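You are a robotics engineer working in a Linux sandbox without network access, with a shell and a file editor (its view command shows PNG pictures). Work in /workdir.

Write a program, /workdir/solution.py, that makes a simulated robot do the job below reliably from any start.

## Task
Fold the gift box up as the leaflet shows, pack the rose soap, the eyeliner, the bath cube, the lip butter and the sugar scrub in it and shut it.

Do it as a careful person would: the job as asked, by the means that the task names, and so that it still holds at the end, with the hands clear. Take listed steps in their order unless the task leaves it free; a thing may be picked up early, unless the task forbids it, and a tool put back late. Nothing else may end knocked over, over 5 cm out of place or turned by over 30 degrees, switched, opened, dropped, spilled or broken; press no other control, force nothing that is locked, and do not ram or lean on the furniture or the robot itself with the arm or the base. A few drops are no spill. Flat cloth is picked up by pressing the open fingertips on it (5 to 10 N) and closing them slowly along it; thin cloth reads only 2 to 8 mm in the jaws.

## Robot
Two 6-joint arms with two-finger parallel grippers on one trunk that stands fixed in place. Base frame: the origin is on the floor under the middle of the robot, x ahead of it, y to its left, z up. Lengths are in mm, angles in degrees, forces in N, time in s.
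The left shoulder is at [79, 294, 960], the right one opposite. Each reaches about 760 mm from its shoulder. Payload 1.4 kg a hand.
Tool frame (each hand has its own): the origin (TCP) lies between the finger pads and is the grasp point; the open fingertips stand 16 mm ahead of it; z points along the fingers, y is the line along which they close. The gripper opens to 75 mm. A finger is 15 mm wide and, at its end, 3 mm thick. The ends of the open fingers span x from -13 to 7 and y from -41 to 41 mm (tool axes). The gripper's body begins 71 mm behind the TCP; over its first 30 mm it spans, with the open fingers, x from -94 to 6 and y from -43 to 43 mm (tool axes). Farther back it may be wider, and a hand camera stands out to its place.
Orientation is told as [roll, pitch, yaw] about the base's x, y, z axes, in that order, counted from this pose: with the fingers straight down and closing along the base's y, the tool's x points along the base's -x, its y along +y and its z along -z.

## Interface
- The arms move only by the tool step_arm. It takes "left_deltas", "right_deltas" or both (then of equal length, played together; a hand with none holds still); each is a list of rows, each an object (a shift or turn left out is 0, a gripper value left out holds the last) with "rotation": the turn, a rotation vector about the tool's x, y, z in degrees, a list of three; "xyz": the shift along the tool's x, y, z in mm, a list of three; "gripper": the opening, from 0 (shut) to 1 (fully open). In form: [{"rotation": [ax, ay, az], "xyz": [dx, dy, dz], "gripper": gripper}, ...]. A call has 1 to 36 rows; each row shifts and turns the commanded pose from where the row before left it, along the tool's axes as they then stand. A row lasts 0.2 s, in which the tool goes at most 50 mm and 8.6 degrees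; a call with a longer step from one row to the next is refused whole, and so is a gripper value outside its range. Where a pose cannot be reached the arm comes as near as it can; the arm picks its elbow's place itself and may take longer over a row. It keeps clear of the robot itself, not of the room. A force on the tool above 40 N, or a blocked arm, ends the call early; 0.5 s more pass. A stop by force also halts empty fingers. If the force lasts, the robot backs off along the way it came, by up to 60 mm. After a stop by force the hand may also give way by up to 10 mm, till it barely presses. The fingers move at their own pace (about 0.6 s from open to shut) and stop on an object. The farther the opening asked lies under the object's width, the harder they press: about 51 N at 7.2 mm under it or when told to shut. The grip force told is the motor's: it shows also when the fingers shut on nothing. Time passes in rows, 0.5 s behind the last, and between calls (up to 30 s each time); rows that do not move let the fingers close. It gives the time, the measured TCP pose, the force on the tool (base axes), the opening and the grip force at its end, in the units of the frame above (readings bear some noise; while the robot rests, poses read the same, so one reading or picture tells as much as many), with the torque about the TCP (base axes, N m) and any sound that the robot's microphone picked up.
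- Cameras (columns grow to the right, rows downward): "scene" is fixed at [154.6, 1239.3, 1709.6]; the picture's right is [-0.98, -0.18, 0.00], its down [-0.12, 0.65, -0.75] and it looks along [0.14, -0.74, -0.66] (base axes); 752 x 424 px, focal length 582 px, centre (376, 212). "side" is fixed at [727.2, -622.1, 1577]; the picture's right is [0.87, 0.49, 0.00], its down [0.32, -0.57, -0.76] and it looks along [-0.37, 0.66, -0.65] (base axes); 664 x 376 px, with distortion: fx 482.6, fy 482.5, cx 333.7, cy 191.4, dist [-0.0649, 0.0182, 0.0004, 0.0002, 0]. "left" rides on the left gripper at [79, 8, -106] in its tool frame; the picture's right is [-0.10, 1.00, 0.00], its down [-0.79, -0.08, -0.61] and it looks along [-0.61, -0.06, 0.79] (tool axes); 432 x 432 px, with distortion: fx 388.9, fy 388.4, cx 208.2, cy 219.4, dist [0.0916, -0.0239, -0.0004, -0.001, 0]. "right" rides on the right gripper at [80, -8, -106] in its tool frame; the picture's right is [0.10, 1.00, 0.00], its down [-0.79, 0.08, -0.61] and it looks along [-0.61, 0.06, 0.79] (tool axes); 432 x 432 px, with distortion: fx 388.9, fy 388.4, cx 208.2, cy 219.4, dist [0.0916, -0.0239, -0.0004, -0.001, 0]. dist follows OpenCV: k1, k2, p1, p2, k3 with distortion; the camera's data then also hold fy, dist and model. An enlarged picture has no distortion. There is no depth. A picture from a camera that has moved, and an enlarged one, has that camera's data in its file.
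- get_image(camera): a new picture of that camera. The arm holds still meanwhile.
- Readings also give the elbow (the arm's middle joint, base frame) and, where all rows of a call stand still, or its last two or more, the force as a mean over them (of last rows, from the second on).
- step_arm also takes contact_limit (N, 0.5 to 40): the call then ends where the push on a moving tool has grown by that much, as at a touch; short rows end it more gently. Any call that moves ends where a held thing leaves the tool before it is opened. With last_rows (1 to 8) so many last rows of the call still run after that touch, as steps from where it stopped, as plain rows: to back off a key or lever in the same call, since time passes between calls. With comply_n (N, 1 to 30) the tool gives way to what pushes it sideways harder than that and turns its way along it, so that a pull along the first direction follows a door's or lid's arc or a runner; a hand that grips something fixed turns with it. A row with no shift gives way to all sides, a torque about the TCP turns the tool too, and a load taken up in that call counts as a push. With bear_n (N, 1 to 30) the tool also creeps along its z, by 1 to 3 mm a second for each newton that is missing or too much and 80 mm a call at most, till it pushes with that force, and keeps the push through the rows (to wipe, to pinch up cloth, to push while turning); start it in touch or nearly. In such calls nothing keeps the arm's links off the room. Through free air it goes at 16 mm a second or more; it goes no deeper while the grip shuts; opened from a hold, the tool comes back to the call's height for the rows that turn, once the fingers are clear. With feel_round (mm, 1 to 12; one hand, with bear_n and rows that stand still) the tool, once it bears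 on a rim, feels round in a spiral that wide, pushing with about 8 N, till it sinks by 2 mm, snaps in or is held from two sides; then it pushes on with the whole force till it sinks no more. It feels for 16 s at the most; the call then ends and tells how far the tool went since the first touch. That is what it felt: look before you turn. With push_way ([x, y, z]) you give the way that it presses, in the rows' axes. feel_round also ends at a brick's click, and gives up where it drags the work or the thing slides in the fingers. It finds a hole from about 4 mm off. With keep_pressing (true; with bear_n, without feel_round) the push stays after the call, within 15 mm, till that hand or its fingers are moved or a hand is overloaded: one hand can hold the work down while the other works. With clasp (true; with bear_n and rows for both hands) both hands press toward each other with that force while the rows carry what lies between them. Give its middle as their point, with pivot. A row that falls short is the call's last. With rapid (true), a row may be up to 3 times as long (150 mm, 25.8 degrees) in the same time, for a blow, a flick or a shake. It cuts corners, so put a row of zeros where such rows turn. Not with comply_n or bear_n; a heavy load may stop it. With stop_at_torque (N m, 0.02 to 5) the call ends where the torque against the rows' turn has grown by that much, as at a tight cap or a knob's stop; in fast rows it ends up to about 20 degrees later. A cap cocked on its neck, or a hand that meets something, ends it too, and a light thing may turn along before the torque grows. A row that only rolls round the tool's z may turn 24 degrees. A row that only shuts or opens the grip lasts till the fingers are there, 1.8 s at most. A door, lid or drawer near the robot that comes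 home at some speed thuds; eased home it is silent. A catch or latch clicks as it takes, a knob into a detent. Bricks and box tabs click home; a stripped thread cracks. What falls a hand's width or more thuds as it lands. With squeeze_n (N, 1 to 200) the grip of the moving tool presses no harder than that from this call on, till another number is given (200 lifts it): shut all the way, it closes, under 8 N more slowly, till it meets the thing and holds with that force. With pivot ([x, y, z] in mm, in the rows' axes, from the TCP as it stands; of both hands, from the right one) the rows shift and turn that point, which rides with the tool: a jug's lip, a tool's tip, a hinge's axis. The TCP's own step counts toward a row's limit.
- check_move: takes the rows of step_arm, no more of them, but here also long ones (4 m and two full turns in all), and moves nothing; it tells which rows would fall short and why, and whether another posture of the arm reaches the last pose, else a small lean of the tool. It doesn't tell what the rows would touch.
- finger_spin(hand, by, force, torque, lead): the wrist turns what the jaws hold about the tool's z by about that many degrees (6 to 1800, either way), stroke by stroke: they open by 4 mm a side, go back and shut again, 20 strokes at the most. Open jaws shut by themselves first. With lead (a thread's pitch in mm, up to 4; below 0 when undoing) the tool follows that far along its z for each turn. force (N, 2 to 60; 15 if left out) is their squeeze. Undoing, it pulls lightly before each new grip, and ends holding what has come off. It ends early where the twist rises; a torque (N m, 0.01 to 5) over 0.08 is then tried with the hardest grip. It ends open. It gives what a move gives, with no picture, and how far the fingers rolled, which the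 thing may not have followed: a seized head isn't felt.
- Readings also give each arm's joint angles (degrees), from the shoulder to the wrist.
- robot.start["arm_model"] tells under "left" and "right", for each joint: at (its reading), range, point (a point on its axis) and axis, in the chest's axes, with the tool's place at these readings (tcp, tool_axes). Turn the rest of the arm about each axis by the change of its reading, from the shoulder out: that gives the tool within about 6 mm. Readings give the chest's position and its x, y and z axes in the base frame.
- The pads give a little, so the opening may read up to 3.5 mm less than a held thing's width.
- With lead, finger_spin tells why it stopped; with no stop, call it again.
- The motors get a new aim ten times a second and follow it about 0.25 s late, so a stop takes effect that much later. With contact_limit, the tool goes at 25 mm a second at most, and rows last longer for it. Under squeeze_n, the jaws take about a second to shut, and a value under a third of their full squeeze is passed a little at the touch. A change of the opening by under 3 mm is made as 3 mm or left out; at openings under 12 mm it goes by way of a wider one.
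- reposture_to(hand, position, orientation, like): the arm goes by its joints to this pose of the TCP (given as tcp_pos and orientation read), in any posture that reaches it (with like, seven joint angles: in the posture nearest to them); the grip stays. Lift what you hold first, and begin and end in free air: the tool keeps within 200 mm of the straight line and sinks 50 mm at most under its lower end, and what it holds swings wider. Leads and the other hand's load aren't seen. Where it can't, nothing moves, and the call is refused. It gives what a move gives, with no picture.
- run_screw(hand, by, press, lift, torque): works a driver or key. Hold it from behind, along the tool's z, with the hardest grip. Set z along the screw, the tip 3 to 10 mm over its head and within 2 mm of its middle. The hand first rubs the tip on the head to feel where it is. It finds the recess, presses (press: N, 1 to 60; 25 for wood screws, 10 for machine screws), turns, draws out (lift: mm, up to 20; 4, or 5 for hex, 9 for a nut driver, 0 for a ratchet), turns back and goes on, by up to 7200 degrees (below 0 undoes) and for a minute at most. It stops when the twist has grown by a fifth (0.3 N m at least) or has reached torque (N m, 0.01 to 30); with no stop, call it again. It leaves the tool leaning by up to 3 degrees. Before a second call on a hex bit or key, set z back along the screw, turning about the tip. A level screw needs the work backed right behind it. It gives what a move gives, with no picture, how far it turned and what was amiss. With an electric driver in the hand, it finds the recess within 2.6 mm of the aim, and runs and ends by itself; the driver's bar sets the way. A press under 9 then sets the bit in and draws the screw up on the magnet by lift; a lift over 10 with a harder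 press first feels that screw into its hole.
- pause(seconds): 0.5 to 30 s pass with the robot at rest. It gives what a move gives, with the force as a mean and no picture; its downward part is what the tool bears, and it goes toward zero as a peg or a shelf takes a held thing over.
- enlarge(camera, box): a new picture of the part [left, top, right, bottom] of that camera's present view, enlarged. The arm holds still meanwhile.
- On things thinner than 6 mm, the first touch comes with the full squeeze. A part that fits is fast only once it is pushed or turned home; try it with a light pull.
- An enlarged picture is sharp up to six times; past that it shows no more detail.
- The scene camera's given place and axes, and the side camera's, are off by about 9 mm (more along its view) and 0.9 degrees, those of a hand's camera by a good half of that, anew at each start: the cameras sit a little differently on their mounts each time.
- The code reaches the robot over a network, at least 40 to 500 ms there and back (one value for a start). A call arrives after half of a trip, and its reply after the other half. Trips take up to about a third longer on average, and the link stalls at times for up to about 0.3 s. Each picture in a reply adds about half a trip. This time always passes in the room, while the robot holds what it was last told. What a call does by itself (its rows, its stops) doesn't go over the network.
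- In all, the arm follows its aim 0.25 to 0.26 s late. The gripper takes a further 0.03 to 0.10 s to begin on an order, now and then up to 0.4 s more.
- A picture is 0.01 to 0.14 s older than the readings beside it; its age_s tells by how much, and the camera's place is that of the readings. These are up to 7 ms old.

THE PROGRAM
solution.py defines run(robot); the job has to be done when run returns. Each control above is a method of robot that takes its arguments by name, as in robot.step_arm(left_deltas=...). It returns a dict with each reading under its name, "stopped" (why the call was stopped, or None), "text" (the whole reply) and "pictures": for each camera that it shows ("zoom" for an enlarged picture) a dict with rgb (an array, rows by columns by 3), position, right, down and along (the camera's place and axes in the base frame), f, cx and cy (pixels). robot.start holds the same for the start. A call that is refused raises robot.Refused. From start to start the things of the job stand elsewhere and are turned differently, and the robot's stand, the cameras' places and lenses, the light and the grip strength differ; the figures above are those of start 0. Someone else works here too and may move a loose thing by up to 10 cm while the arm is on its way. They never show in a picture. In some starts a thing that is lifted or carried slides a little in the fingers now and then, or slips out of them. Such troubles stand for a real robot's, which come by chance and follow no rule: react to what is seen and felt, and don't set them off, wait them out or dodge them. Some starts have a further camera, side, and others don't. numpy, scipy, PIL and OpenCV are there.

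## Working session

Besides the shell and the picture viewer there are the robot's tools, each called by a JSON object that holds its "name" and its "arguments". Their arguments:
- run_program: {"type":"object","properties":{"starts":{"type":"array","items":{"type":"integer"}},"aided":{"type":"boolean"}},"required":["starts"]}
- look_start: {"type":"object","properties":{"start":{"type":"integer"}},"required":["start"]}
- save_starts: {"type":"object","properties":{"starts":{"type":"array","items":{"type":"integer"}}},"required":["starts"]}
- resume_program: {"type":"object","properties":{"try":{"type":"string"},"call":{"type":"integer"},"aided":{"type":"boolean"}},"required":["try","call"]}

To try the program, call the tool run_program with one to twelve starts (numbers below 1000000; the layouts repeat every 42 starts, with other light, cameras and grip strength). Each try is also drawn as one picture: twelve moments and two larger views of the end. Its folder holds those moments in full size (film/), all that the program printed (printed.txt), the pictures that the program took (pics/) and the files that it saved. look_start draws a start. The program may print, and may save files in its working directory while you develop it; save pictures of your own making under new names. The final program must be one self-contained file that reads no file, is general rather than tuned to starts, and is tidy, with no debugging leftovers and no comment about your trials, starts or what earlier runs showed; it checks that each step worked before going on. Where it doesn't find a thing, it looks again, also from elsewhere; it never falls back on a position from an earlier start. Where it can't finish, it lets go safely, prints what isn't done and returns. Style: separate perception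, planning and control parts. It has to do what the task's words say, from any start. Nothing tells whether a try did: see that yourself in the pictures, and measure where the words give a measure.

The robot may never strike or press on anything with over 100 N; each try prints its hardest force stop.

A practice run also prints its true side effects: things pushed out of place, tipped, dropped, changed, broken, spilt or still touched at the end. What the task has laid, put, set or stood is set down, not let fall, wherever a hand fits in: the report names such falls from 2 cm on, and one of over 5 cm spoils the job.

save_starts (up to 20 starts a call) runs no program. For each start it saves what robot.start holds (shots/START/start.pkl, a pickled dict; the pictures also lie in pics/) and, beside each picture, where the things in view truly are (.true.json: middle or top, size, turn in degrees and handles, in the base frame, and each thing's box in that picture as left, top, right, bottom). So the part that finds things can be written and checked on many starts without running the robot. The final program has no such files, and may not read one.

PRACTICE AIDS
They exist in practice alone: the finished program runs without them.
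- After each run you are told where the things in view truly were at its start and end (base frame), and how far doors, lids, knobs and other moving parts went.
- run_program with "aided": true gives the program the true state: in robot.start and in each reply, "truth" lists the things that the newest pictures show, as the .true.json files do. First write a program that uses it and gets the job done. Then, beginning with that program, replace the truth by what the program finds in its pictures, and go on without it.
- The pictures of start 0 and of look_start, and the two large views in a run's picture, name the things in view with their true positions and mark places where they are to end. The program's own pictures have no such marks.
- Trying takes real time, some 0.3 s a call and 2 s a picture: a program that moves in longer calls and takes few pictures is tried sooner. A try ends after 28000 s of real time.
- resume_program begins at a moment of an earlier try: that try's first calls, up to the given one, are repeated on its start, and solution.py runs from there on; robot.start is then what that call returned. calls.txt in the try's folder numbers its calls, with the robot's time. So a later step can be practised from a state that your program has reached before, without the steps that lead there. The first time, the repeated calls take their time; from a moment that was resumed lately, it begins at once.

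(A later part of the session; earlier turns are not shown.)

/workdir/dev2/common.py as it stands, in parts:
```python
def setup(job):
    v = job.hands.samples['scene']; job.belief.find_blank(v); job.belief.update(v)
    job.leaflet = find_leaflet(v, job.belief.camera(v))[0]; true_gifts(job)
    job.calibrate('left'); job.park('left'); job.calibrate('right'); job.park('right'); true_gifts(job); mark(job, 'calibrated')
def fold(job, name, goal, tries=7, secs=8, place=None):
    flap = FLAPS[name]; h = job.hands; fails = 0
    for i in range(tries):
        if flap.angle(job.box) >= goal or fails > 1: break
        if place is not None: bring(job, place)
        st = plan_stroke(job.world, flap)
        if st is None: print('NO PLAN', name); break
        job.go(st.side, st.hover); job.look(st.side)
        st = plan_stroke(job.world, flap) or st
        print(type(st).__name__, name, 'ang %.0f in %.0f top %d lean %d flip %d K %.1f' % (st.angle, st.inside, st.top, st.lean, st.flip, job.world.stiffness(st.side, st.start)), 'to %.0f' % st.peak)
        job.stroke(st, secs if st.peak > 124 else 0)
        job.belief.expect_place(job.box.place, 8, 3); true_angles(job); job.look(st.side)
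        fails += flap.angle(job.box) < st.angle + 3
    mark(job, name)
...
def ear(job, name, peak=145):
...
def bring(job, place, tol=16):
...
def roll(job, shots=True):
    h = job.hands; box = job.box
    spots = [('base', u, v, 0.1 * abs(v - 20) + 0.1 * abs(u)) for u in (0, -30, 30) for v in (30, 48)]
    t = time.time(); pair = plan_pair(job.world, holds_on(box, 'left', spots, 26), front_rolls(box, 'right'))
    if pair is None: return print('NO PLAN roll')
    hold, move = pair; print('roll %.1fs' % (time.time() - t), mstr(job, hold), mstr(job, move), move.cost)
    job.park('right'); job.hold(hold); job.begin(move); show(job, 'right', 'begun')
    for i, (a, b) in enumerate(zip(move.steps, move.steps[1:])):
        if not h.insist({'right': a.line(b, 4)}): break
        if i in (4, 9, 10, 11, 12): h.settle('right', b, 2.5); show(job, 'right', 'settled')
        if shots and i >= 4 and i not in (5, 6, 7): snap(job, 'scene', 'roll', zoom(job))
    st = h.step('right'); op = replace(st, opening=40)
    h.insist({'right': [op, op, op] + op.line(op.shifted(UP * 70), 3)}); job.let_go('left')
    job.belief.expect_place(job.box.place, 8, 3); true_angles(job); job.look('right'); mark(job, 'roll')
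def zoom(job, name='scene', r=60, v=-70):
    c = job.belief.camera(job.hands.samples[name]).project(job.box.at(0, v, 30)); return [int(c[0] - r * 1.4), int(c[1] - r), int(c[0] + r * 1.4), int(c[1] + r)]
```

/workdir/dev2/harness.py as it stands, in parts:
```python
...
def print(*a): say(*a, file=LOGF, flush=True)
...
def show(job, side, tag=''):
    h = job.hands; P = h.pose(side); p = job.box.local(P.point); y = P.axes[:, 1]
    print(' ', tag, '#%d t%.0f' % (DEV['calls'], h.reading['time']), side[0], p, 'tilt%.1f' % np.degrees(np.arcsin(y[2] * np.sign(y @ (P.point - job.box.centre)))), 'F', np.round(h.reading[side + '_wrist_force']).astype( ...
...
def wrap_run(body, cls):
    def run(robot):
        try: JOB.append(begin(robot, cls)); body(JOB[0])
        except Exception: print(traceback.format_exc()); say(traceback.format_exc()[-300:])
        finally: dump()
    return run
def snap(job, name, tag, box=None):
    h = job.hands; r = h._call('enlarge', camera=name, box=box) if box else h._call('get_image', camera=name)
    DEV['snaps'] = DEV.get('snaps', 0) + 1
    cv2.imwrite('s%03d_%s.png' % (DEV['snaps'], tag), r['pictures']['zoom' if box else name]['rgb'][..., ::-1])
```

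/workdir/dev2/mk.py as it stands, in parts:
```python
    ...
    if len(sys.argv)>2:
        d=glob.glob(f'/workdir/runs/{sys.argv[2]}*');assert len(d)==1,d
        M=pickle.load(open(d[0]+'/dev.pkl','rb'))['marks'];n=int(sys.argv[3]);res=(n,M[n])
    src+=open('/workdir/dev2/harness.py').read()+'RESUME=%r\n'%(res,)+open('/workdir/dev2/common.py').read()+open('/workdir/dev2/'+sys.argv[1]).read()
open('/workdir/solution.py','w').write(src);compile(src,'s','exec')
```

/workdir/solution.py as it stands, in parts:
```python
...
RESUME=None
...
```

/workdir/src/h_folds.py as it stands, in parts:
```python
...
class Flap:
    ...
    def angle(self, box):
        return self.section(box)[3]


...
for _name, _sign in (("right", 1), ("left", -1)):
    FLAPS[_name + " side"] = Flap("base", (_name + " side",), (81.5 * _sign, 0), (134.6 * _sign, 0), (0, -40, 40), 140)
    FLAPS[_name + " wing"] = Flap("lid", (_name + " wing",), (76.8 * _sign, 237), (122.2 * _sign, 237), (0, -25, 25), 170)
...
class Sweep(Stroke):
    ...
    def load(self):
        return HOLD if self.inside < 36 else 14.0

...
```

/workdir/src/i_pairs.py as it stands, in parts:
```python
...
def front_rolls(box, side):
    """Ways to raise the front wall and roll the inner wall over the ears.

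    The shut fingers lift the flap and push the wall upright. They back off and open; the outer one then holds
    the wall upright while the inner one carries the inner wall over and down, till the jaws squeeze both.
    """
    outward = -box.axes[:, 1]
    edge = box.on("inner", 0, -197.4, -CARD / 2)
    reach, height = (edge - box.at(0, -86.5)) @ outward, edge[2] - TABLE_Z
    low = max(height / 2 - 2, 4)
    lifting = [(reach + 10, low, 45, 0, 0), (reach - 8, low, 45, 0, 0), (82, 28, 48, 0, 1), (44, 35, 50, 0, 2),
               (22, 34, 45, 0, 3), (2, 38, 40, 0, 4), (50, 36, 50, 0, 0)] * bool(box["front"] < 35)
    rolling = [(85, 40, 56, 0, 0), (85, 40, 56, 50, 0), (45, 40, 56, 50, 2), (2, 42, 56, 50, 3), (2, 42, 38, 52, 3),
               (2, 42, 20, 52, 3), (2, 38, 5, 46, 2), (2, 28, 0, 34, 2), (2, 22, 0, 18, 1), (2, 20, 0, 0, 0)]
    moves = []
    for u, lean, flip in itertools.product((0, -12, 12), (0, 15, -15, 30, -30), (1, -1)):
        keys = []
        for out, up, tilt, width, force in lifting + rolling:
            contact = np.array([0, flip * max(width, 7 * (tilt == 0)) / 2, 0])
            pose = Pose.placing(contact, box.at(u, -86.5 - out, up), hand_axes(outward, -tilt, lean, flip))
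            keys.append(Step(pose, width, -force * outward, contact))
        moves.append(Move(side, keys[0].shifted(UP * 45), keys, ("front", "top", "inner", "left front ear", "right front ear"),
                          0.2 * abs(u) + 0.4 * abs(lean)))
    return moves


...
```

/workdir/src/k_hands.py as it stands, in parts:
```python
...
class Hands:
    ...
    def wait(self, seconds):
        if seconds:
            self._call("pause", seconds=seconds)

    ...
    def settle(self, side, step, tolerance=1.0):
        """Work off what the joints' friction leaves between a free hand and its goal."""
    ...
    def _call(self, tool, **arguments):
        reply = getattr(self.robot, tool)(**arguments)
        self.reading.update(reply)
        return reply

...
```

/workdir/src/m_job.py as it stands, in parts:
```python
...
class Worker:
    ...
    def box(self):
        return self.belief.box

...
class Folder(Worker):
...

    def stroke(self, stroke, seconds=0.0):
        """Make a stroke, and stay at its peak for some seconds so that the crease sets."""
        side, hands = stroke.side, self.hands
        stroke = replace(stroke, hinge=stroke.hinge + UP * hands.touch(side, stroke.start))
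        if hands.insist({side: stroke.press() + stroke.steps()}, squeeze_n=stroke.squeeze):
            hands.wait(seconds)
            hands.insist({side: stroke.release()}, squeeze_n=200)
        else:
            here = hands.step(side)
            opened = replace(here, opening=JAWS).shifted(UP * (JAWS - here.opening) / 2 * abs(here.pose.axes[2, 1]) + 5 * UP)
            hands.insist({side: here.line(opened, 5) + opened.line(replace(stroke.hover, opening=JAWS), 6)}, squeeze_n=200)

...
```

```bash
cd /workdir; cat tmp/mont.py; python3 tmp/mont.py tmp/m.png 3 0.75 runs/034_start41/s00*_roll.png; python3 tmp/mont.py tmp/m2.png 4 0.6 runs/034_start4/s00*_roll.png; tail -32 runs/034_start41/log.txt | cut -c1-220; ls start0 start0/pics
```

```text
import sys
from PIL import Image, ImageDraw
def mont(files, out, cols, scale=1.0, labels=None):
    ims=[Image.open(f).convert('RGB') for f in files]
    w=max(i.width for i in ims); h=max(i.height for i in ims)
    w=int(w*scale);h=int(h*scale)
    rows=(len(ims)+cols-1)//cols
    M=Image.new('RGB',(w*cols,h*rows))
    for k,i in enumerate(ims):
        i=i.resize((int(i.width*scale),int(i.height*scale)),Image.LANCZOS)
        d=ImageDraw.Draw(i); d.text((3,3),labels[k] if labels else '/'.join(files[k].split('/')[-3:]),fill=(255,255,0))
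        M.paste(i,((k%cols)*w,(k//cols)*h))
    M.save(out)
if __name__=='__main__':
    mont(sys.argv[4:],sys.argv[1],int(sys.argv[2]),float(sys.argv[3]))
  let_go #155 t332 l [  3.4 166.6  76.5] tilt0.6 F [ 1  0 -2] w0.0/0 g34 | 403,121,9 inn=18 lbe=83 lfe=82 rbe=83 rfe=84
  look #156 right 0.81 [-10.3  -2.1   0.3] 
MARK left front ear 156 t332 403,121,9 inn=18 lbe=83 lfe=82 rbe=83 rfe=84
roll 0.5s l at [-27  42   6] z [ 0.2 -0.4 -0.9] x [-0.3  0.8 -0.5] r at [   0 -205    5] z [ 0.   0.7 -0.7] x [-1. -0. -0.] 0.0
  move #159 t342 l [-27.   42.9  15.5] tilt-0.1 F [0 1 2] w0.0/0 g34 | 403,121,9 lbe=83 lfe=82 ls=76 rbe=83 rfe=84 rs=78
  touch #160 t343 l [-28.7  44.1   6. ] tilt-0.1 F [-3  3  9] w0.0/0 g34 | 403,121,9 lbe=83 lfe=82 ls=76 rbe=83 rfe=84 rs=78
  hold #161 t344 l [-31.5  43.9   2.8] tilt0.0 F [-1  1 24] w0.0/0 g34 | 403,121,9 lbe=83 lfe=82 ls=76 rbe=83 rfe=84 rs=78
  begun #164 t350 r [   2.5 -207.8    5.9] tilt-45.1 F [-2 -1  1] w0.0/0 g39 | 403,121,9 inn=18 lbe=83 lfe=82 ls=76 rbe=83 rs=78
  insist #165 t352 r [   3.2 -190.6    3. ] tilt-45.3 F [1 0 0] w0.0/0 g38 | 403,121,9 inn=18 lbe=83 ls=76 rbe=83 rfe=84 rs=78
  insist #166 t353 r [   2.7 -174.2   24. ] tilt-48.0 F [ 2 -2 -1] w0.0/0 g39 | 403,121,9 fro=5 inn=29 lbe=83 lfe=82 ls=76 rbe=83 rfe=84 top=7
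  insist #167 t355 r [   2.2 -139.1   28. ] tilt-48.7 F [ 4 -5  0] w0.0/0 g38 | 403,121,10 fro=29 inn=23 lbe=83 lfe=82 ls=76 rbe=83 rfe=84 top=6
  insist #168 t356 r [   1.9 -111.2   31.9] tilt-45.6 F [-1 -4  1] w0.0/0 g39 | 403,121,10 fro=54 inn=19 lbe=83 lfe=82 ls=76 rbe=83 rfe=84 top=3
  insist #169 t358 r [  2.1 -91.   34.4] tilt-40.6 F [-4 -4  0] w0.0/0 g39 | 403,121,10 fro=86 inn=19 lbe=83 lfe=88 ls=75 rbe=83 rfe=88 top=3
  settled #170 t359 r [ -0.  -90.7  37.6] tilt-39.8 F [ 3 -1 -2] w0.0/0 g39 | 403,121,10 fro=86 inn=19 lbe=83 lfe=88 ls=75 rbe=83 rfe=89 top=3
  insist #172 t361 r [   3.1 -139.3   35.5] tilt-49.2 F [0 0 1] w0.0/0 g38 | 403,121,10 fro=43 inn=19 lbe=83 lfe=82 ls=75 rbe=83 rfe=84 top=3
  insist #173 t362 r [   1.4 -172.1   38.5] tilt-55.1 F [-4  0  2] w0.0/0 g38 | 403,121,10 fro=43 inn=19 lbe=83 lfe=82 ls=75 rbe=83 rfe=84 top=3
  insist #174 t364 r [   2.1 -161.4   58. ] tilt-55.3 F [ 1 -1 -1] w49.8/50 g0 | 403,121,10 fro=44 inn=19 lbe=83 lfe=82 ls=75 rbe=83 rfe=84 top=3
  insist #175 t365 r [   0.2 -117.8   62. ] tilt-56.3 F [ 2 -1  0] w49.8/50 g0 | 403,121,10 fro=72 inn=20 lbe=83 lfe=84 ls=75 rbe=83 rfe=85 top=3
  insist #177 t367 r [  0.6 -74.5  66.2] tilt56.3 F [-3 -4  2] w49.5/50 g0 | 403,121,10 fro=92 inn=30 lbe=83 lfe=99 ls=75 rbe=83 rfe=102 top=9
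  settled #179 t369 r [  0.9 -75.5  64.8] tilt56.4 F [-2 -2  2] w49.8/50 g0 | 403,121,10 fro=92 inn=31 lbe=83 lfe=97 ls=75 rbe=83 rfe=100 top=9
  insist #181 t370 r [  0.5 -70.5  61.2] tilt-38.8 F [ 4 -2  3] w49.8/50 g0 | 403,121,10 fro=95 inn=42 lbe=83 lfe=109 ls=75 rbe=83 rfe=119 top=16
  settled #182 t371 r [  0.6 -68.6  59.3] tilt-37.9 F [-4 -4  3] w49.8/50 g0 | 403,121,10 fro=95 inn=44 lbe=83 lfe=109 ls=74 rbe=83 rfe=120 top=17
  insist #184 t373 r [  0.4 -68.9  60.4] tilt-20.1 F [-2 -8  9] w49.5/50 g0 | 403,121,10 fro=96 inn=49 lbe=83 lfe=112 ls=74 rbe=83 rfe=127 top=21
  settled #188 t377 r [ -0.9 -66.   52.8] tilt-20.2 F [ 3 -7 14] w49.5/50 g0 | 403,121,10 fro=96 inn=53 lbe=83 lfe=116 ls=76 rbe=83 rfe=123 top=25
  insist #190 t379 r [ -1.5 -66.8  56.1] tilt-6.2 F [ 2 -8 28] w46.0/46 g0 | 403,121,10 fro=96 inn=55 lbe=83 lfe=118 ls=77 rbe=83 rfe=122 top=26
  settled #194 t382 r [ -3.5 -66.7  48.9] tilt-5.7 F [ 2 -9 30] w46.0/46 g0 | 403,122,10 fro=95 inn=58 lbe=83 lfe=120 ls=79 rbe=83 rfe=124 top=28
  STOP 196 stopped in row 4 (right hand): the force on the tool passed its limit at 42 N (the reading []
  insist #196 t384 r [ -0.4 -60.   57. ] tilt-4.7 F [ 2 -1 15] w34.8/35 g3 | 403,122,10 fro=95 inn=60 lbe=83 lfe=119 ls=79 rbe=83 rfe=120 top=27
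  insist #197 t386 r [-13.  -65.9 113.5] tilt-3.8 F [-1  0 -2] w39.8/40 g0 | 403,121,10 fro=55 inn=33 lbe=83 lfe=82 ls=78 rbe=83 rfe=84 top=13
  let_go #198 t388 l [ -6.   24.8 101.9] tilt4.2 F [ 0  0 -2] w0.0/0 g34 | 404,121,10 fro=55 inn=33 lbe=83 lfe=82 ls=78 rbe=83 rfe=84 rs=79 top=13
  look #199 right 0.69 [-11.5   1.2  -0.5] 
MARK roll 199 t388 404,121,10 fro=55 inn=33 lbe=83 lfe=82 ls=78 rbe=83 rfe=84 rs=79 top=13
start0:
pics

start0/pics:
000_left.json
000_left.png
000_right.json
000_right.png
000_scene.json
000_scene.png
000_side.json
000_side.png
```

View /workdir/tmp/m.png

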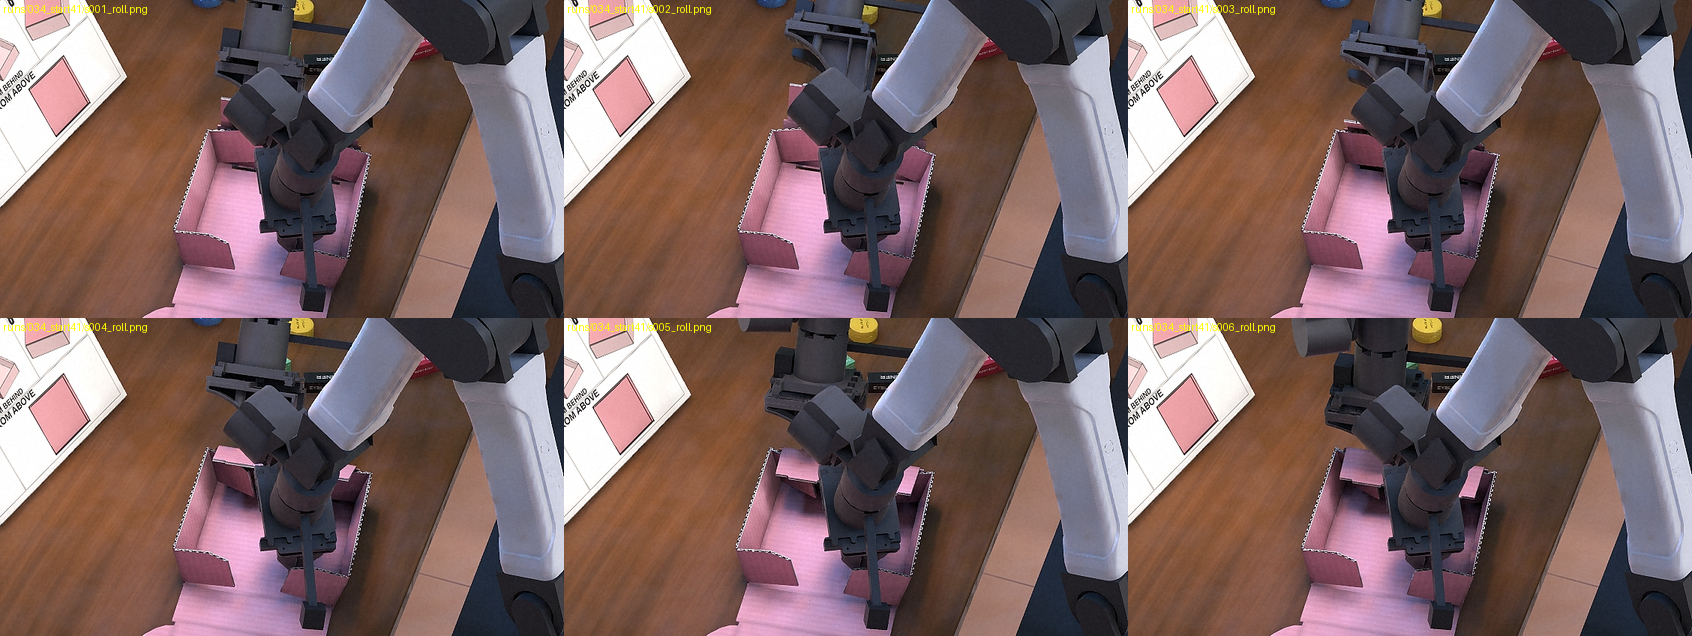

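```bash
cd /workdir; cat > tmp/t25.py <<'E'
import pickle,sys,glob
def tname(n): return n.replace('gift box ','').replace(' wall','').replace('wall ','').replace('lid wing','wing').replace('lid flap','tuck')
for run in sys.argv[2:]:
    D=pickle.load(open(f'/workdir/runs/{run}/dev.pkl','rb'))
    for name in sys.argv[1].split(','):
        out=[];last=None
        for l in D['log']:
            for t in l['r'].get('truth') or []:
                if tname(t['name'])==name and 'now' in t:
                    if last is None or abs(t['now']-last)>0.35: out.append('#%d t%.0f %.1f'%(l['call'],l['r']['time'],t['now']));last=t['now']
        print(run,name,' | '.join(out))
E
python3 tmp/t25.py "left side,right side" 034_start41 034_start4; python3 - <<'E'
import pickle
D=pickle.load(open('/workdir/runs/034_start41/dev.pkl','rb'))
for t in D['log'][190]['r']['truth']: print(t)
E
```

```text
034_start41 left side #1 t3 -0.0 | #39 t87 42.5 | #40 t90 15.3 | #48 t105 58.9 | #49 t108 26.2 | #56 t122 70.6 | #57 t125 35.3 | #64 t136 131.9 | #66 t148 77.6 | #80 t184 77.2 | #111 t255 76.8 | #113 t260 75.9 | #152 t325 78.1 | #157 t337 76.5 | #169 t358 75.4 | #175 t365 75.0 | #181 t370 74.6 | #182 t371 74.0 | #185 t374 74.7 | #186 t375 75.3 | #187 t376 75.8 | #188 t377 76.2 | #190 t379 77.2 | #191 t380 77.6 | #193 t381 78.3 | #195 t382 78.7 | #197 t386 78.0
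034_start41 right side #3 t7 -0.0 | #73 t167 10.8 | #80 t184 64.6 | #81 t187 30.6 | #89 t200 104.0 | #90 t203 50.6 | #98 t219 139.6 | #99 t228 140.4 | #100 t231 83.0 | #126 t279 76.7 | #139 t302 80.2 | #140 t305 79.5 | #157 t337 78.4 | #198 t388 79.3
034_start4 left side #1 t3 -0.0 | #46 t106 37.3 | #47 t109 12.2 | #55 t121 50.4 | #56 t124 21.3 | #62 t131 20.9 | #71 t146 59.5 | #72 t149 26.6 | #90 t175 69.5 | #91 t178 34.6 | #100 t192 121.9 | #101 t201 125.9 | #102 t204 73.9 | #129 t256 73.5 | #164 t330 71.4 | #201 t402 74.4 | #202 t405 72.4 | #206 t416 71.6 | #220 t438 70.9 | #236 t456 72.1 | #237 t458 72.9 | #238 t458 73.7 | #239 t460 74.3 | #240 t460 74.9 | #242 t463 75.7 | #251 t476 74.3
034_start4 right side #5 t14 -0.0 | #111 t223 11.5 | #129 t256 65.1 | #130 t259 30.1 | #139 t273 101.8 | #140 t276 50.8 | #149 t291 139.1 | #150 t300 142.0 | #151 t303 83.9 | #176 t352 77.3 | #245 t466 76.8 | #249 t470 77.2 | #250 t472 78.4 | #252 t478 76.5
{'name': 'gift box', 'centre': [403.0, 121.0, 741.0], 'size': [163.0, 173.0, 3.0], 'yaw': 10.0, 'tilt': 0, 'foot_top_z': [740.0, 743.0]}
{'name': 'rose soap', 'centre': [337.0, -253.0, 750.0], 'size': [60.0, 40.0, 20.0], 'yaw': -133.0, 'tilt': 0, 'foot_top_z': [740.0, 760.0]}
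{'name': 'gift box inside', 'top': [403.0, 123.0, 743.0], 'size': [136.0, 136.0], 'yaw': 10.0}
{'name': 'eyeliner', 'centre': [428.0, -165.0, 749.0], 'size': [75.0, 20.0, 18.0], 'yaw': 24.0, 'tilt': 0, 'foot_top_z': [740.0, 758.0]}
{'name': 'bath cube', 'centre': [513.0, -164.0, 750.0], 'size': [40.0, 36.0, 20.0], 'yaw': 62.0, 'tilt': 0, 'foot_top_z': [740.0, 760.0]}
{'name': 'lip butter', 'centre': [505.0, -251.0, 749.0], 'size': [38.0, 38.0, 19.0], 'yaw': 114.0, 'tilt': 0, 'foot_top_z': [740.0, 759.0]}
{'name': 'sugar scrub', 'centre': [630.0, -242.0, 750.0], 'size': [42.0, 42.0, 20.0], 'yaw': 136.0, 'tilt': 0, 'foot_top_z': [740.0, 760.0]}
{'name': 'gift box wall top', 'centre': [416.0, 43.0, 797.0], 'moves': 'turns', 'axis': [-0.99, -0.17, 0.0], 'pivot': [416.0, 41.0, 794.0], 'now': 26.2, 'shut_open': [90.0, 0.0]}
{'name': 'gift box inner wall', 'centre': [411.0, 71.0, 801.0], 'handles': [[408.0, 89.0, 801.0]], 'moves': 'turns', 'axis': [-0.99, -0.17, 0.0], 'pivot': [416.0, 45.0, 800.0], 'now': 56.4, 'shut_open': [90.0, 0.0]}
{'name': 'gift box left back ear', 'centre': [330.0, 197.0, 774.0], 'handles': [[354.0, 204.0, 768.0]], 'moves': 'turns', 'axis': [0.21, 0.04, -0.98], 'pivot': [303.0, 189.0, 768.0], 'now': 83.1, 'shut_open': [90.0, 0.0]}
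{'name': 'gift box front wall', 'centre': [417.0, 39.0, 768.0], 'moves': 'turns', 'axis': [-0.99, -0.17, 0.0], 'pivot': [417.0, 36.0, 741.0], 'now': 95.8, 'shut_open': [90.0, 0.0]}
{'name': 'gift box back wall', 'centre': [384.0, 233.0, 741.0], 'moves': 'turns', 'axis': [0.99, 0.17, 0.0], 'pivot': [388.0, 207.0, 741.0], 'now': 0.1, 'shut_open': [90.0, 0.0]}
{'name': 'gift box left front ear', 'centre': [353.0, 43.0, 773.0], 'handles': [[373.0, 57.0, 767.0]], 'moves': 'turns', 'axis': [-0.21, -0.04, 0.98], 'pivot': [331.0, 25.0, 768.0], 'now': 118.4, 'shut_open': [90.0, 0.0]}
{'name': 'gift box right front ear', 'centre': [477.0, 65.0, 773.0], 'handles': [[455.0, 74.0, 773.0]], 'moves': 'turns', 'axis': [-0.22, -0.04, -0.97], 'pivot': [503.0, 54.0, 768.0], 'now': 122.4, 'shut_open': [90.0, 0.0]}
{'name': 'gift box left side', 'centre': [317.0, 107.0, 768.0], 'moves': 'turns', 'axis': [-0.17, 0.99, 0.0], 'pivot': [322.0, 108.0, 741.0], 'now': 77.6, 'shut_open': [90.0, 0.0]}
{'name': 'gift box right back ear', 'centre': [447.0, 217.0, 774.0], 'handles': [[424.0, 216.0, 775.0]], 'moves': 'turns', 'axis': [0.22, 0.04, 0.97], 'pivot': [476.0, 218.0, 768.0], 'now': 82.7, 'shut_open': [90.0, 0.0]}
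```

```bash
cd /workdir; for s in 41 4; do grep -E "^(Sweep|Pry|MARK|ear|drag)|STOP|insist|stroke" runs/034_start$s/log.txt | head -60 | cut -c1-170; done
```

```text
MARK calibrated 22 t46 411,112,10 
Pry inner ang -0 in 2 top 50 lean 15 flip -1 K 1.0 to 50
  insist #31 t67 l [   7.  -155.5   25.7] tilt50.2 F [ 1 -5 15] w46.0/42 g12 | 409,120,10 inn=45 top=7
  insist #32 t71 l [   8.4 -170.5   74.8] tilt-2.7 F [-4  5 -1] w75.0/75 g0 | 409,121,10 inn=18
MARK inner 33 t71 409,121,10 inn=18
Pry left side ang 0 in 2 top 40 lean 0 flip -1 K 2.3 to 40
  insist #39 t87 l [-102.5    2.7   23.5] tilt40.6 F [-2 -2 19] w48.8/37 g14 | 408,120,10 inn=18 ls=42
  insist #40 t90 l [-107.5   -1.3   76. ] tilt-2.4 F [ 1 -2 -1] w75.0/75 g0 | 409,121,10 inn=18 ls=15
Pry left side ang 15 in 2 top 40 lean 0 flip -1 K 2.3 to 55
  insist #48 t105 l [-102.9    1.2   22.9] tilt40.7 F [-2 -2 17] w47.5/35 g13 | 407,120,10 inn=18 ls=59
  insist #49 t108 l [-108.7    1.5   75.9] tilt-2.8 F [ 0  0 -2] w75.0/75 g0 | 407,120,10 inn=18 ls=26
Pry left side ang 26 in 2 top 40 lean 0 flip -1 K 2.3 to 66
  insist #56 t122 l [-99.5   1.6  21.2] tilt40.0 F [ 0 -3 20] w43.0/32 g12 | 405,120,10 inn=18 ls=71
  insist #57 t125 l [-108.1   -1.8   74.8] tilt-2.8 F [ 3 -2 -1] w74.5/75 g0 | 407,121,10 inn=18 ls=35
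Sweep left side ang 35 in 24 top 40 lean 0 flip -1 K 2.1 to 132
  insist #64 t136 l [-69.    4.7  11.8] tilt41.5 F [ 0 -2 17] w11.5/12 g4 | 406,121,10 inn=18 ls=132
  insist #66 t148 l [-95.6   1.2  73.7] tilt0.7 F [ 2 -2  0] w75.0/75 g0 | 406,121,10 inn=18 ls=78
MARK left side 67 t148 406,121,10 inn=18 ls=78
Pry right side ang 0 in 2 top 50 lean 0 flip -1 K 1.1 to 50
  insist #73 t167 l [90.5 -4.5 18.9] tilt48.6 F [ 3  0 13] w37.2/37 g0 | 404,122,10 inn=18 ls=77 rs=11
  insist #74 t170 l [109.3  -1.3  72.3] tilt-2.8 F [-6  0  0] w75.0/75 g0 | 406,121,10 inn=18 ls=77 rs=11
Pry right side ang 11 in 2 top 50 lean 0 flip -1 K 1.1 to 61
  insist #80 t184 l [93.3 -3.5 24.1] tilt50.5 F [ 5  0 14] w46.8/36 g13 | 403,121,10 inn=18 ls=77 rs=65
  insist #81 t187 l [107.5  -0.6  72.4] tilt-2.8 F [-4  2  0] w75.0/75 g0 | 403,121,10 inn=18 ls=77 rs=31
Pry right side ang 29 in 2 top 50 lean 0 flip -1 K 1.2 to 79
  insist #89 t200 l [84.2 -0.6 15.4] tilt48.8 F [ 5 -2 12] w30.5/30 g0 | 402,122,10 inn=18 ls=77 rs=104
  insist #90 t203 l [105.    2.1  70.4] tilt-2.8 F [-3  1  0] w75.0/75 g0 | 404,122,10 inn=18 ls=77 rs=51
Sweep right side ang 50 in 34 top 45 lean 0 flip 1 K 1.1 to 140
  insist #98 t219 l [60.3 -5.8 10.7] tilt45.6 F [ 3  4 19] w16.5/15 g8 | 405,122,10 ls=77 rbe=-7 rfe=-7 rs=140
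  insist #100 t231 l [86.7 -0.6 76.8] tilt0.3 F [-5  3  1] w75.0/75 g0 | 403,121,9 inn=18 ls=77 rs=83
MARK right side 101 t231 403,121,9 inn=18 ls=77 rs=83
ear left back ear 0.4s r at [   0 -120    3] z [ 0.  0. -1.] x [-0.9 -0.3  0. ] l at [-124  107    6] z [ 0.1 -0.  -1. ] x [-0. -1.  0.] 13
MARK left back ear 115 t262 403,121,9 inn=18 lbe=83 ls=76
ear right back ear 0.4s r at [   0 -120    3] z [ 0.  0. -1.] x [-0.8  0.6  0. ] l at [107 118  10] z [-0.3 -0.  -1. ] x [-0.3 -0.9  0.1] 2
MARK right back ear 130 t286 403,121,9 inn=18 lbe=83 rbe=83 rs=77
ear right front ear 0.4s l at [  0 170   3] z [ 0.  0. -1.] x [-0.6 -0.8  0. ] r at [ 130 -112    8] z [ 0.4  0.2 -0.9] x [-0.8 -0.5 -0.4] 31
MARK right front ear 143 t308 403,121,9 inn=18 lbe=83 rbe=83 rfe=84
ear left front ear 0.6s l at [  0 169   3] z [ 0.  0. -1.] x [-0.9 -0.4  0. ] r at [-129 -107    4] z [ 0.3  0.  -1. ] x [-0.3  0.9 -0.1] 17
MARK left front ear 156 t332 403,121,9 inn=18 lbe=83 lfe=82 rbe=83 rfe=84
  insist #165 t352 r [   3.2 -190.6    3. ] tilt-45.3 F [1 0 0] w0.0/0 g38 | 403,121,9 inn=18 lbe=83 ls=76 rbe=83 rfe=84 rs=78
  insist #166 t353 r [   2.7 -174.2   24. ] tilt-48.0 F [ 2 -2 -1] w0.0/0 g39 | 403,121,9 fro=5 inn=29 lbe=83 lfe=82 ls=76 rbe=83 rfe=84 top=7
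  insist #167 t355 r [   2.2 -139.1   28. ] tilt-48.7 F [ 4 -5  0] w0.0/0 g38 | 403,121,10 fro=29 inn=23 lbe=83 lfe=82 ls=76 rbe=83 rfe=84 top=6
  insist #168 t356 r [   1.9 -111.2   31.9] tilt-45.6 F [-1 -4  1] w0.0/0 g39 | 403,121,10 fro=54 inn=19 lbe=83 lfe=82 ls=76 rbe=83 rfe=84 top=3
  insist #169 t358 r [  2.1 -91.   34.4] tilt-40.6 F [-4 -4  0] w0.0/0 g39 | 403,121,10 fro=86 inn=19 lbe=83 lfe=88 ls=75 rbe=83 rfe=88 top=3
  insist #172 t361 r [   3.1 -139.3   35.5] tilt-49.2 F [0 0 1] w0.0/0 g38 | 403,121,10 fro=43 inn=19 lbe=83 lfe=82 ls=75 rbe=83 rfe=84 top=3
  insist #173 t362 r [   1.4 -172.1   38.5] tilt-55.1 F [-4  0  2] w0.0/0 g38 | 403,121,10 fro=43 inn=19 lbe=83 lfe=82 ls=75 rbe=83 rfe=84 top=3
  insist #174 t364 r [   2.1 -161.4   58. ] tilt-55.3 F [ 1 -1 -1] w49.8/50 g0 | 403,121,10 fro=44 inn=19 lbe=83 lfe=82 ls=75 rbe=83 rfe=84 top=3
  insist #175 t365 r [   0.2 -117.8   62. ] tilt-56.3 F [ 2 -1  0] w49.8/50 g0 | 403,121,10 fro=72 inn=20 lbe=83 lfe=84 ls=75 rbe=83 rfe=85 top=3
  insist #177 t367 r [  0.6 -74.5  66.2] tilt56.3 F [-3 -4  2] w49.5/50 g0 | 403,121,10 fro=92 inn=30 lbe=83 lfe=99 ls=75 rbe=83 rfe=102 top=9
  insist #181 t370 r [  0.5 -70.5  61.2] tilt-38.8 F [ 4 -2  3] w49.8/50 g0 | 403,121,10 fro=95 inn=42 lbe=83 lfe=109 ls=75 rbe=83 rfe=119 top=16
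  insist #184 t373 r [  0.4 -68.9  60.4] tilt-20.1 F [-2 -8  9] w49.5/50 g0 | 403,121,10 fro=96 inn=49 lbe=83 lfe=112 ls=74 rbe=83 rfe=127 top=21
  insist #190 t379 r [ -1.5 -66.8  56.1] tilt-6.2 F [ 2 -8 28] w46.0/46 g0 | 403,121,10 fro=96 inn=55 lbe=83 lfe=118 ls=77 rbe=83 rfe=122 top=26
  STOP 196 stopped in row 4 (right hand): the force on the tool passed its limit at 42 N (the reading []
  insist #196 t384 r [ -0.4 -60.   57. ] tilt-4.7 F [ 2 -1 15] w34.8/35 g3 | 403,122,10 fro=95 inn=60 lbe=83 lfe=119 ls=79 rbe=83 rfe=120 top=27
  insist #197 t386 r [-13.  -65.9 113.5] tilt-3.8 F [-1  0 -2] w39.8/40 g0 | 403,121,10 fro=55 inn=33 lbe=83 lfe=82 ls=78 rbe=83 rfe=84 top=13
MARK roll 199 t388 404,121,10 fro=55 inn=33 lbe=83 lfe=82 ls=78 rbe=83 rfe=84 rs=79 top=13
MARK calibrated 22 t54 408,129,10 
drag [404.6 130.4  10. ] l at [ 0 40  3] z [ 0.  0. -1.] x [-0.5 -0.9  0. ]
dragged [-0.2  7.2  3.8]
Pry inner ang 0 in 2 top 50 lean 15 flip -1 K 1.0 to 50
  insist #39 t86 l [   9.4 -155.7   27.2] tilt49.4 F [-3 -2 18] w46.1/42 g13 | 404,125,10 inn=48 top=4
  insist #40 t90 l [   3.8 -169.5   76.5] tilt-3.0 F [-3  3  0] w75.0/75 g0 | 403,126,10 inn=20
MARK inner 41 t90 403,126,10 inn=20
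Pry left side ang -0 in 2 top 35 lean 0 flip -1 K 1.9 to 35
  insist #46 t106 l [-105.9  -39.5   22.4] tilt35.4 F [-2 -2 19] w49.5/37 g10 | 401,124,9 inn=20 ls=37
  insist #47 t109 l [-111.   -41.6   75.9] tilt-2.7 F [ 2 -2 -1] w75.0/75 g0 | 401,124,9 inn=20 ls=12
Pry left side ang 12 in 2 top 35 lean 0 flip -1 K 1.9 to 47
  insist #55 t121 l [-104.2  -38.4   22.6] tilt35.5 F [-2 -1 19] w48.6/36 g10 | 398,124,9 inn=20 ls=50
  insist #56 t124 l [-110.9  -38.8   75. ] tilt-2.3 F [ 1 -2  0] w75.0/75 g0 | 398,124,9 inn=20 ls=21
Pry left side ang 21 in 2 top 35 lean 0 flip -1 K 1.9 to 56
  STOP 62 stopped in row 3 (left hand): the force on the tool passed its limit at 40 N (the readings []
  insist #62 t131 l [-108.8  -40.2    4. ] tilt-2.6 F [ 2 -2  6] w53.6/54 g0 | 397,123,9 inn=20 ls=21
  insist #63 t134 l [-111.4  -37.6   73.2] tilt-1.7 F [-2  1  0] w75.0/75 g0 | 397,123,9 inn=20 ls=21
Pry left side ang 21 in 2 top 35 lean 0 flip -1 K 1.9 to 56
  insist #71 t146 l [-102.4  -40.1   22.1] tilt35.3 F [-2 -2 20] w46.1/34 g9 | 394,122,9 inn=20 ls=60
  insist #72 t149 l [-106.9  -39.9   77.8] tilt-3.1 F [-1  2  0] w74.6/75 g0 | 394,123,9 inn=20 ls=27
drag [390.3 123.2   8.7] l at [ 0 40  3] z [ 0.  0. -1.] x [0.5 0.9 0. ]
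dragged [-3.9  5.6  3.4]
Pry left side ang 27 in 2 top 40 lean 0 flip -1 K 2.3 to 67
  insist #90 t175 l [-101.7    1.1   24.4] tilt40.5 F [ 2 -5 22] w43.5/31 g15 | 396,114,8 inn=20 ls=70
  insist #91 t178 l [-104.6   -0.5   78.2] tilt-3.5 F [ 2 -2 -1] w75.0/75 g0 | 395,114,8 inn=20 ls=35
Sweep left side ang 35 in 24 top 35 lean 0 flip -1 K 2.1 to 127
  insist #100 t192 l [-71.7   3.   13.7] tilt36.2 F [-3 -1 19] w15.1/13 g0 | 394,114,8 inn=20 ls=122
  insist #102 t204 l [-93.5   3.5  77.8] tilt-0.3 F [ 2 -2 -1] w75.0/75 g0 | 394,114,8 inn=20 ls=74
MARK left side 103 t204 394,114,8 inn=20 ls=74
Pry right side ang 0 in 2 top 50 lean 0 flip 1 K 1.0 to 50
  insist #111 t223 l [92.3 -5.4 22. ] tilt48.2 F [ 5  2 14] w38.4/37 g0 | 388,111,7 inn=20 ls=74 rs=12
  insist #112 t226 l [111.5   1.8  79.1] tilt-2.2 F [ 3 -1  1] w74.6/75 g0 | 384,111,7 inn=20 ls=74 rs=12
drag [382.  111.9   7.1] l at [ 0 39  3] z [ 0.  0. -1.] x [-0.9  0.5  0. ]
dragged [-6.7  2.8  1.7]
Pry right side ang 11 in 2 top 50 lean 0 flip 1 K 1.0 to 61
  insist #129 t256 l [95.6 -6.3 27.1] tilt49.9 F [ 4  2 15] w46.9/36 g9 | 393,110,6 inn=20 ls=74 rs=65
  insist #130 t259 l [110.5   1.1  77.5] tilt-2.3 F [-6  4  0] w75.0/75 g0 | 392,110,6 inn=20 ls=74 rs=30
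Pry right side ang 29 in 2 top 50 lean 0 flip 1 K 1.0 to 79
  insist #139 t273 l [90.7 -3.3 18.8] tilt48.7 F [ 3  4 17] w30.4/30 g0 | 392,109,6 inn=20 ls=73 rs=102
  insist #140 t276 l [107.7   0.6  77. ] tilt-2.8 F [-4  3  0] w75.0/75 g0 | 391,109,6 inn=20 ls=73 rs=51
Sweep right side ang 49 in 34 top 45 lean 0 flip 1 K 1.1 to 140
  insist #149 t291 l [60.7 -3.5 15.4] tilt45.0 F [ 4  4 15] w16.5/15 g7 | 390,108,6 ls=73 rbe=-5 rfe=-5 rs=139
  insist #151 t303 l [85.2  1.4 80.8] tilt0.2 F [-5  2  0] w74.6/75 g0 | 388,108,6 inn=20 ls=73 rs=84
MARK right side 152 t303 388,108,6 inn=20 ls=73 rs=84
ear left back ear 0.4s r at [   0 -120    3] z [ 0.  0. -1.] x [-1.   0.1  0. ] l at [-128  105    5] z [ 0.1 -0.2 -1. ] x [-0.  -1.   0.2] 18
MARK left back ear 168 t337 388,108,6 inn=20 lbe=85 ls=71
ear right back ear 0.4s r at [   0 -120    3] z [ 0.  0. -1.] x [-0.8  0.6  0. ] l at [115 114   9] z [ 0.  0. -1.] x [-0.3 -0.9  0. ] 11
MARK right back ear 180 t359 388,108,6 inn=20 lbe=85 rbe=82 rs=77
ear right front ear 0.5s l at [  0 170   3] z [ 0.  0. -1.] x [-0.6 -0.8  0. ] r at [ 123 -113    7] z [ 0.1  0.2 -1. ] x [-0.4  0.9  0.1] 20
MARK right front ear 192 t381 388,108,6 inn=20 lbe=85 rbe=82 rfe=83 rs=77
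ear left front ear 0.6s l at [  0 170   3] z [ 0.  0. -1.] x [-0.6 -0.8  0. ] r at [-123 -115    7] z [-0.   0.1 -1. ] x [ 0.9 -0.5 -0.1] 16
MARK left front ear 205 t409 388,108,6 inn=20 lbe=85 lfe=80 rbe=82 rfe=83
  insist #216 t432 r [  -1.7 -189.1    5.9] tilt-45.0 F [ 1 -2 -1] w0.0/0 g42 | 388,106,6 inn=20 lbe=85 lfe=80 ls=72 rbe=82 rs=77
  insist #217 t434 r [  -1.9 -170.6   25. ] tilt-47.3 F [ 0 -4  0] w0.0/0 g42 | 388,106,6 fro=6 inn=34 lbe=85 lfe=80 ls=72 rbe=82 rs=77 top=7
  insist #218 t435 r [  -1.9 -138.1   29.9] tilt-48.4 F [ 0 -6  2] w0.0/0 g42 | 388,107,6 fro=32 inn=24 lbe=85 lfe=80 ls=72 rbe=82 rfe=83 top=4
  insist #219 t437 r [  -2.6 -110.3   33.2] tilt-44.8 F [-2 -4  0] w0.0/0 g42 | 388,107,6 fro=57 inn=21 lbe=85 lfe=80 ls=72 rbe=82 rfe=83
  insist #220 t438 r [ -3.9 -89.7  36.6] tilt-39.9 F [ 2 -4 -2] w0.0/0 g42 | 388,107,6 fro=90 inn=21 lbe=85 lfe=92 ls=71 rbe=82 rfe=90
  insist #224 t442 r [   6.3 -140.2   34.3] tilt-49.0 F [0 1 2] w0.0/0 g42 | 388,107,6 fro=48 inn=21 lbe=85 lfe=80 ls=71 rbe=82 rfe=83
  insist #225 t444 r [   5.9 -176.1   37. ] tilt-55.1 F [-2  0  1] w0.0/0 g42 | 388,107,6 fro=48 inn=21 lbe=85 ls=71 rbe=82 rfe=83 rs=77
  insist #226 t446 r [   4.6 -162.    56.9] tilt-55.4 F [ 1  0 -2] w50.0/50 g0 | 388,107,6 fro=48 inn=21 lbe=85 ls=71 rbe=82 rfe=83 rs=77
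```

```bash
cd /workdir; python3 - <<'E'
import re
s=open('dev2/mk.py').read()
s=s.replace("d=glob.glob(f'/workdir/runs/{sys.argv[2]}*');assert len(d)==1,d","d=[f'/workdir/runs/{sys.argv[2]}']")
open('dev2/mk.py','w').write(s)
s=open('src/h_folds.py').read()
s=s.replace("(0, -40, 40), 140)","(0, -40, 40), 148)")
open('src/h_folds.py','w').write(s)
s=open('src/k_hands.py').read()
s=s.replace('''        if seconds:
            self._call("pause", seconds=seconds)''','''        for done in range(0, seconds, 30):
            self._call("pause", seconds=min(seconds - done, 30))''')
open('src/k_hands.py','w').write(s)
s=open('src/m_job.py').read()
s=s.replace("def stroke(self, stroke, seconds=0.0):","def stroke(self, stroke, seconds=0):")
open('src/m_job.py','w').write(s)
s=open('src/i_pairs.py').read()
s=s.replace('''    rolling = [(85, 40, 56, 0, 0), (85, 40, 56, 50, 0), (45, 40, 56, 50, 2), (2, 42, 56, 50, 3), (2, 42, 38, 52, 3),
               (2, 42, 20, 52, 3), (2, 38, 5, 46, 2), (2, 28, 0, 34, 2), (2, 22, 0, 18, 1), (2, 20, 0, 0, 0)]''','''    rolling = [(85, 40, 56, 0, 0), (85, 40, 56, 50, 0), (45, 40, 56, 50, 1), (14, 42, 56, 50, 1), (11, 42, 38, 52, 1),
               (9, 42, 20, 52, 1), (7, 38, 5, 46, 1), (5, 28, 0, 34, 1), (3, 22, 0, 18, 1), (2, 20, 0, 0, 0)]''')
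open('src/i_pairs.py','w').write(s)
s=open('dev2/common.py').read()
s=s.replace("job.stroke(st, secs if st.peak > 124 else 0)","job.stroke(st, (secs.pop(0) if isinstance(secs, list) else secs) if st.peak > 139 else 0)")
s=s.replace("if flap.angle(job.box) >= goal or fails > 1: break","if flap.angle(job.box) >= goal or fails > 1 or secs == []: break")
s=s.replace("if i in (4, 9, 10, 11, 12): h.settle('right', b, 2.5); show(job, 'right', 'settled')","if i in (4, 9, 10): h.settle('right', b, 2.5); show(job, 'right', 'settled')")
s=s.replace("if shots and i >= 4 and i not in (5, 6, 7): snap(job, 'scene', 'roll', zoom(job))","if shots and i >= 10: snap(job, 'scene', 'roll', zoom(job))")
open('dev2/common.py','w').write(s)
E
cat > dev2/x5.py <<'E'
P1 = (400, 110, 5)
def body(job):
    if RESUME is None: setup(job)
    fold(job, 'inner', 14, place=P1)
    fold(job, 'left side', 88, 9, [30, 60], place=P1)
    fold(job, 'right side', 88, 9, [8, 30, 60], place=P1)
    for name in ('left back ear', 'right back ear', 'right front ear', 'left front ear'):
        for _ in range(2):
            if job.box[name] < 65: bring(job, P1); ear(job, name)
    roll(job)
run = wrap_run(body, Folder)
E
python3 dev2/mk.py x5.py && time python3 tmp/fake.py 41 && grep -E "^(Sweep|Pry|MARK|NO)" tmp/log.txt | cut -c1-100 | tail -30; python3 - <<'E'
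import pickle,numpy as np
Ls=pickle.load(open('/workdir/tmp/layouts.pkl','rb'))
for s,L in Ls.items():
    g=np.array(list(L['gifts'].values()))
    print(s,np.round(L['box']).astype(int),'lf',np.round(L['leaflet']).astype(int),'gift ymax %d'%g[:,1].max(), end=' || ' if s%2==0 else '\n')
E
```

```text
MARK calibrated 12 t21 411,112,10 
Pry inner ang -0 in 2 top 50 lean 15 flip -1 K 1.0 to 50
MARK inner 20 t39 411,112,10 
Pry left side ang -0 in 2 top 40 lean 0 flip -1 K 2.4 to 40
Pry left side ang 18 in 2 top 40 lean 0 flip -1 K 2.3 to 58
Sweep left side ang 30 in 22 top 40 lean 0 flip -1 K 2.2 to 132
Sweep left side ang 78 in 52 top 35 lean 0 flip -1 K 2.0 to 148
MARK left side 53 t99 411,112,10 
Pry right side ang 0 in 2 top 50 lean 0 flip 1 K 1.0 to 50
Pry right side ang 25 in 2 top 50 lean 0 flip 1 K 1.0 to 75
Sweep right side ang 41 in 28 top 45 lean 0 flip 1 K 1.1 to 148
MARK right side 78 t144 411,112,10 
MARK left back ear 92 t171 411,112,10 
MARK right back ear 105 t190 411,112,10 
MARK right front ear 118 t210 411,112,10 
MARK left front ear 131 t229 411,112,10 
MARK roll 167 t278 411,112,10 
0 [437 259 -14] lf [615 261  -8] gift ymax 22 || 1 [514 307  -5] lf [755 218   8] gift ymax 58
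2 [458 144  -8] lf [722 201  20] gift ymax -93 || 3 [347  72   8] lf [598 161 -16] gift ymax -102
4 [408 129  10] lf [595 193  14] gift ymax -152 || 5 [422  99 -12] lf [595 201 -10] gift ymax -117
6 [420  95  24] lf [673  51  -3] gift ymax -172 || 7 [452 157  -6] lf [662 276   2] gift ymax -98
8 [399 260  41] lf [602 184  18] gift ymax 10 || 9 [464  82   0] lf [729 130 -10] gift ymax -173
10 [463 307   4] lf [660 324 -10] gift ymax 58 || 11 [319 124  -5] lf [496  46 -18] gift ymax -142
12 [389 325 -13] lf [614 188  16] gift ymax 76 || 13 [414 364  -8] lf [616 327   2] gift ymax 77
14 [480 154 -18] lf [799 213  -4] gift ymax -62 || 15 [384 291  13] lf [639 234  13] gift ymax 66
16 [459 121   1] lf [738  91 -12] gift ymax -41 || 17 [407  90 -27] lf [624 118 -17] gift ymax -169
18 [385 137   7] lf [621  64 -12] gift ymax -125 || 19 [458  26  -5] lf [641  -9  -4] gift ymax -222
20 [373  31   2] lf [683 139  22] gift ymax 23 || 21 [308 177   5] lf [536 257  -5] gift ymax -67
22 [345 311 -27] lf [591 342   0] gift ymax 92 || 23 [553 228  22] lf [748  72  12] gift ymax -1
24 [404 108 -19] lf [626 200   4] gift ymax -84 || 25 [401 240   8] lf [632 316  -2] gift ymax 3
26 [455 260  23] lf [709 283   7] gift ymax 29 || 27 [413 115  31] lf [630  54 -16] gift ymax -50
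28 [392 109  -7] lf [703 176 -13] gift ymax -139 || 29 [366 305 -12] lf [606 268 -10] gift ymax 18
30 [417  99  17] lf [590 127  -2] gift ymax -127 || 31 [456 225   4] lf [629 254  -8] gift ymax 81
32 [411 189 -25] lf [633 129 -24] gift ymax -107 || 33 [427 309  -5] lf [744 332  12] gift ymax 80
34 [482 201   6] lf [660 314   0] gift ymax -59 || 35 [351 242   7] lf [649 197  -5] gift ymax 30
36 [465 211   2] lf [724 238 -22] gift ymax -57 || 37 [493 233 -19] lf [699 214   4] gift ymax -36
38 [498 166  -8] lf [760  20 -16] gift ymax -76 || 39 [409 241  42] lf [597 310   9] gift ymax 34
40 [461  93  16] lf [743 -20   8] gift ymax -153 || 41 [411 112  10] lf [692 150 -10] gift ymax -164
real	0m8.598s
user	0m9.289s
sys	0m0.244s
```

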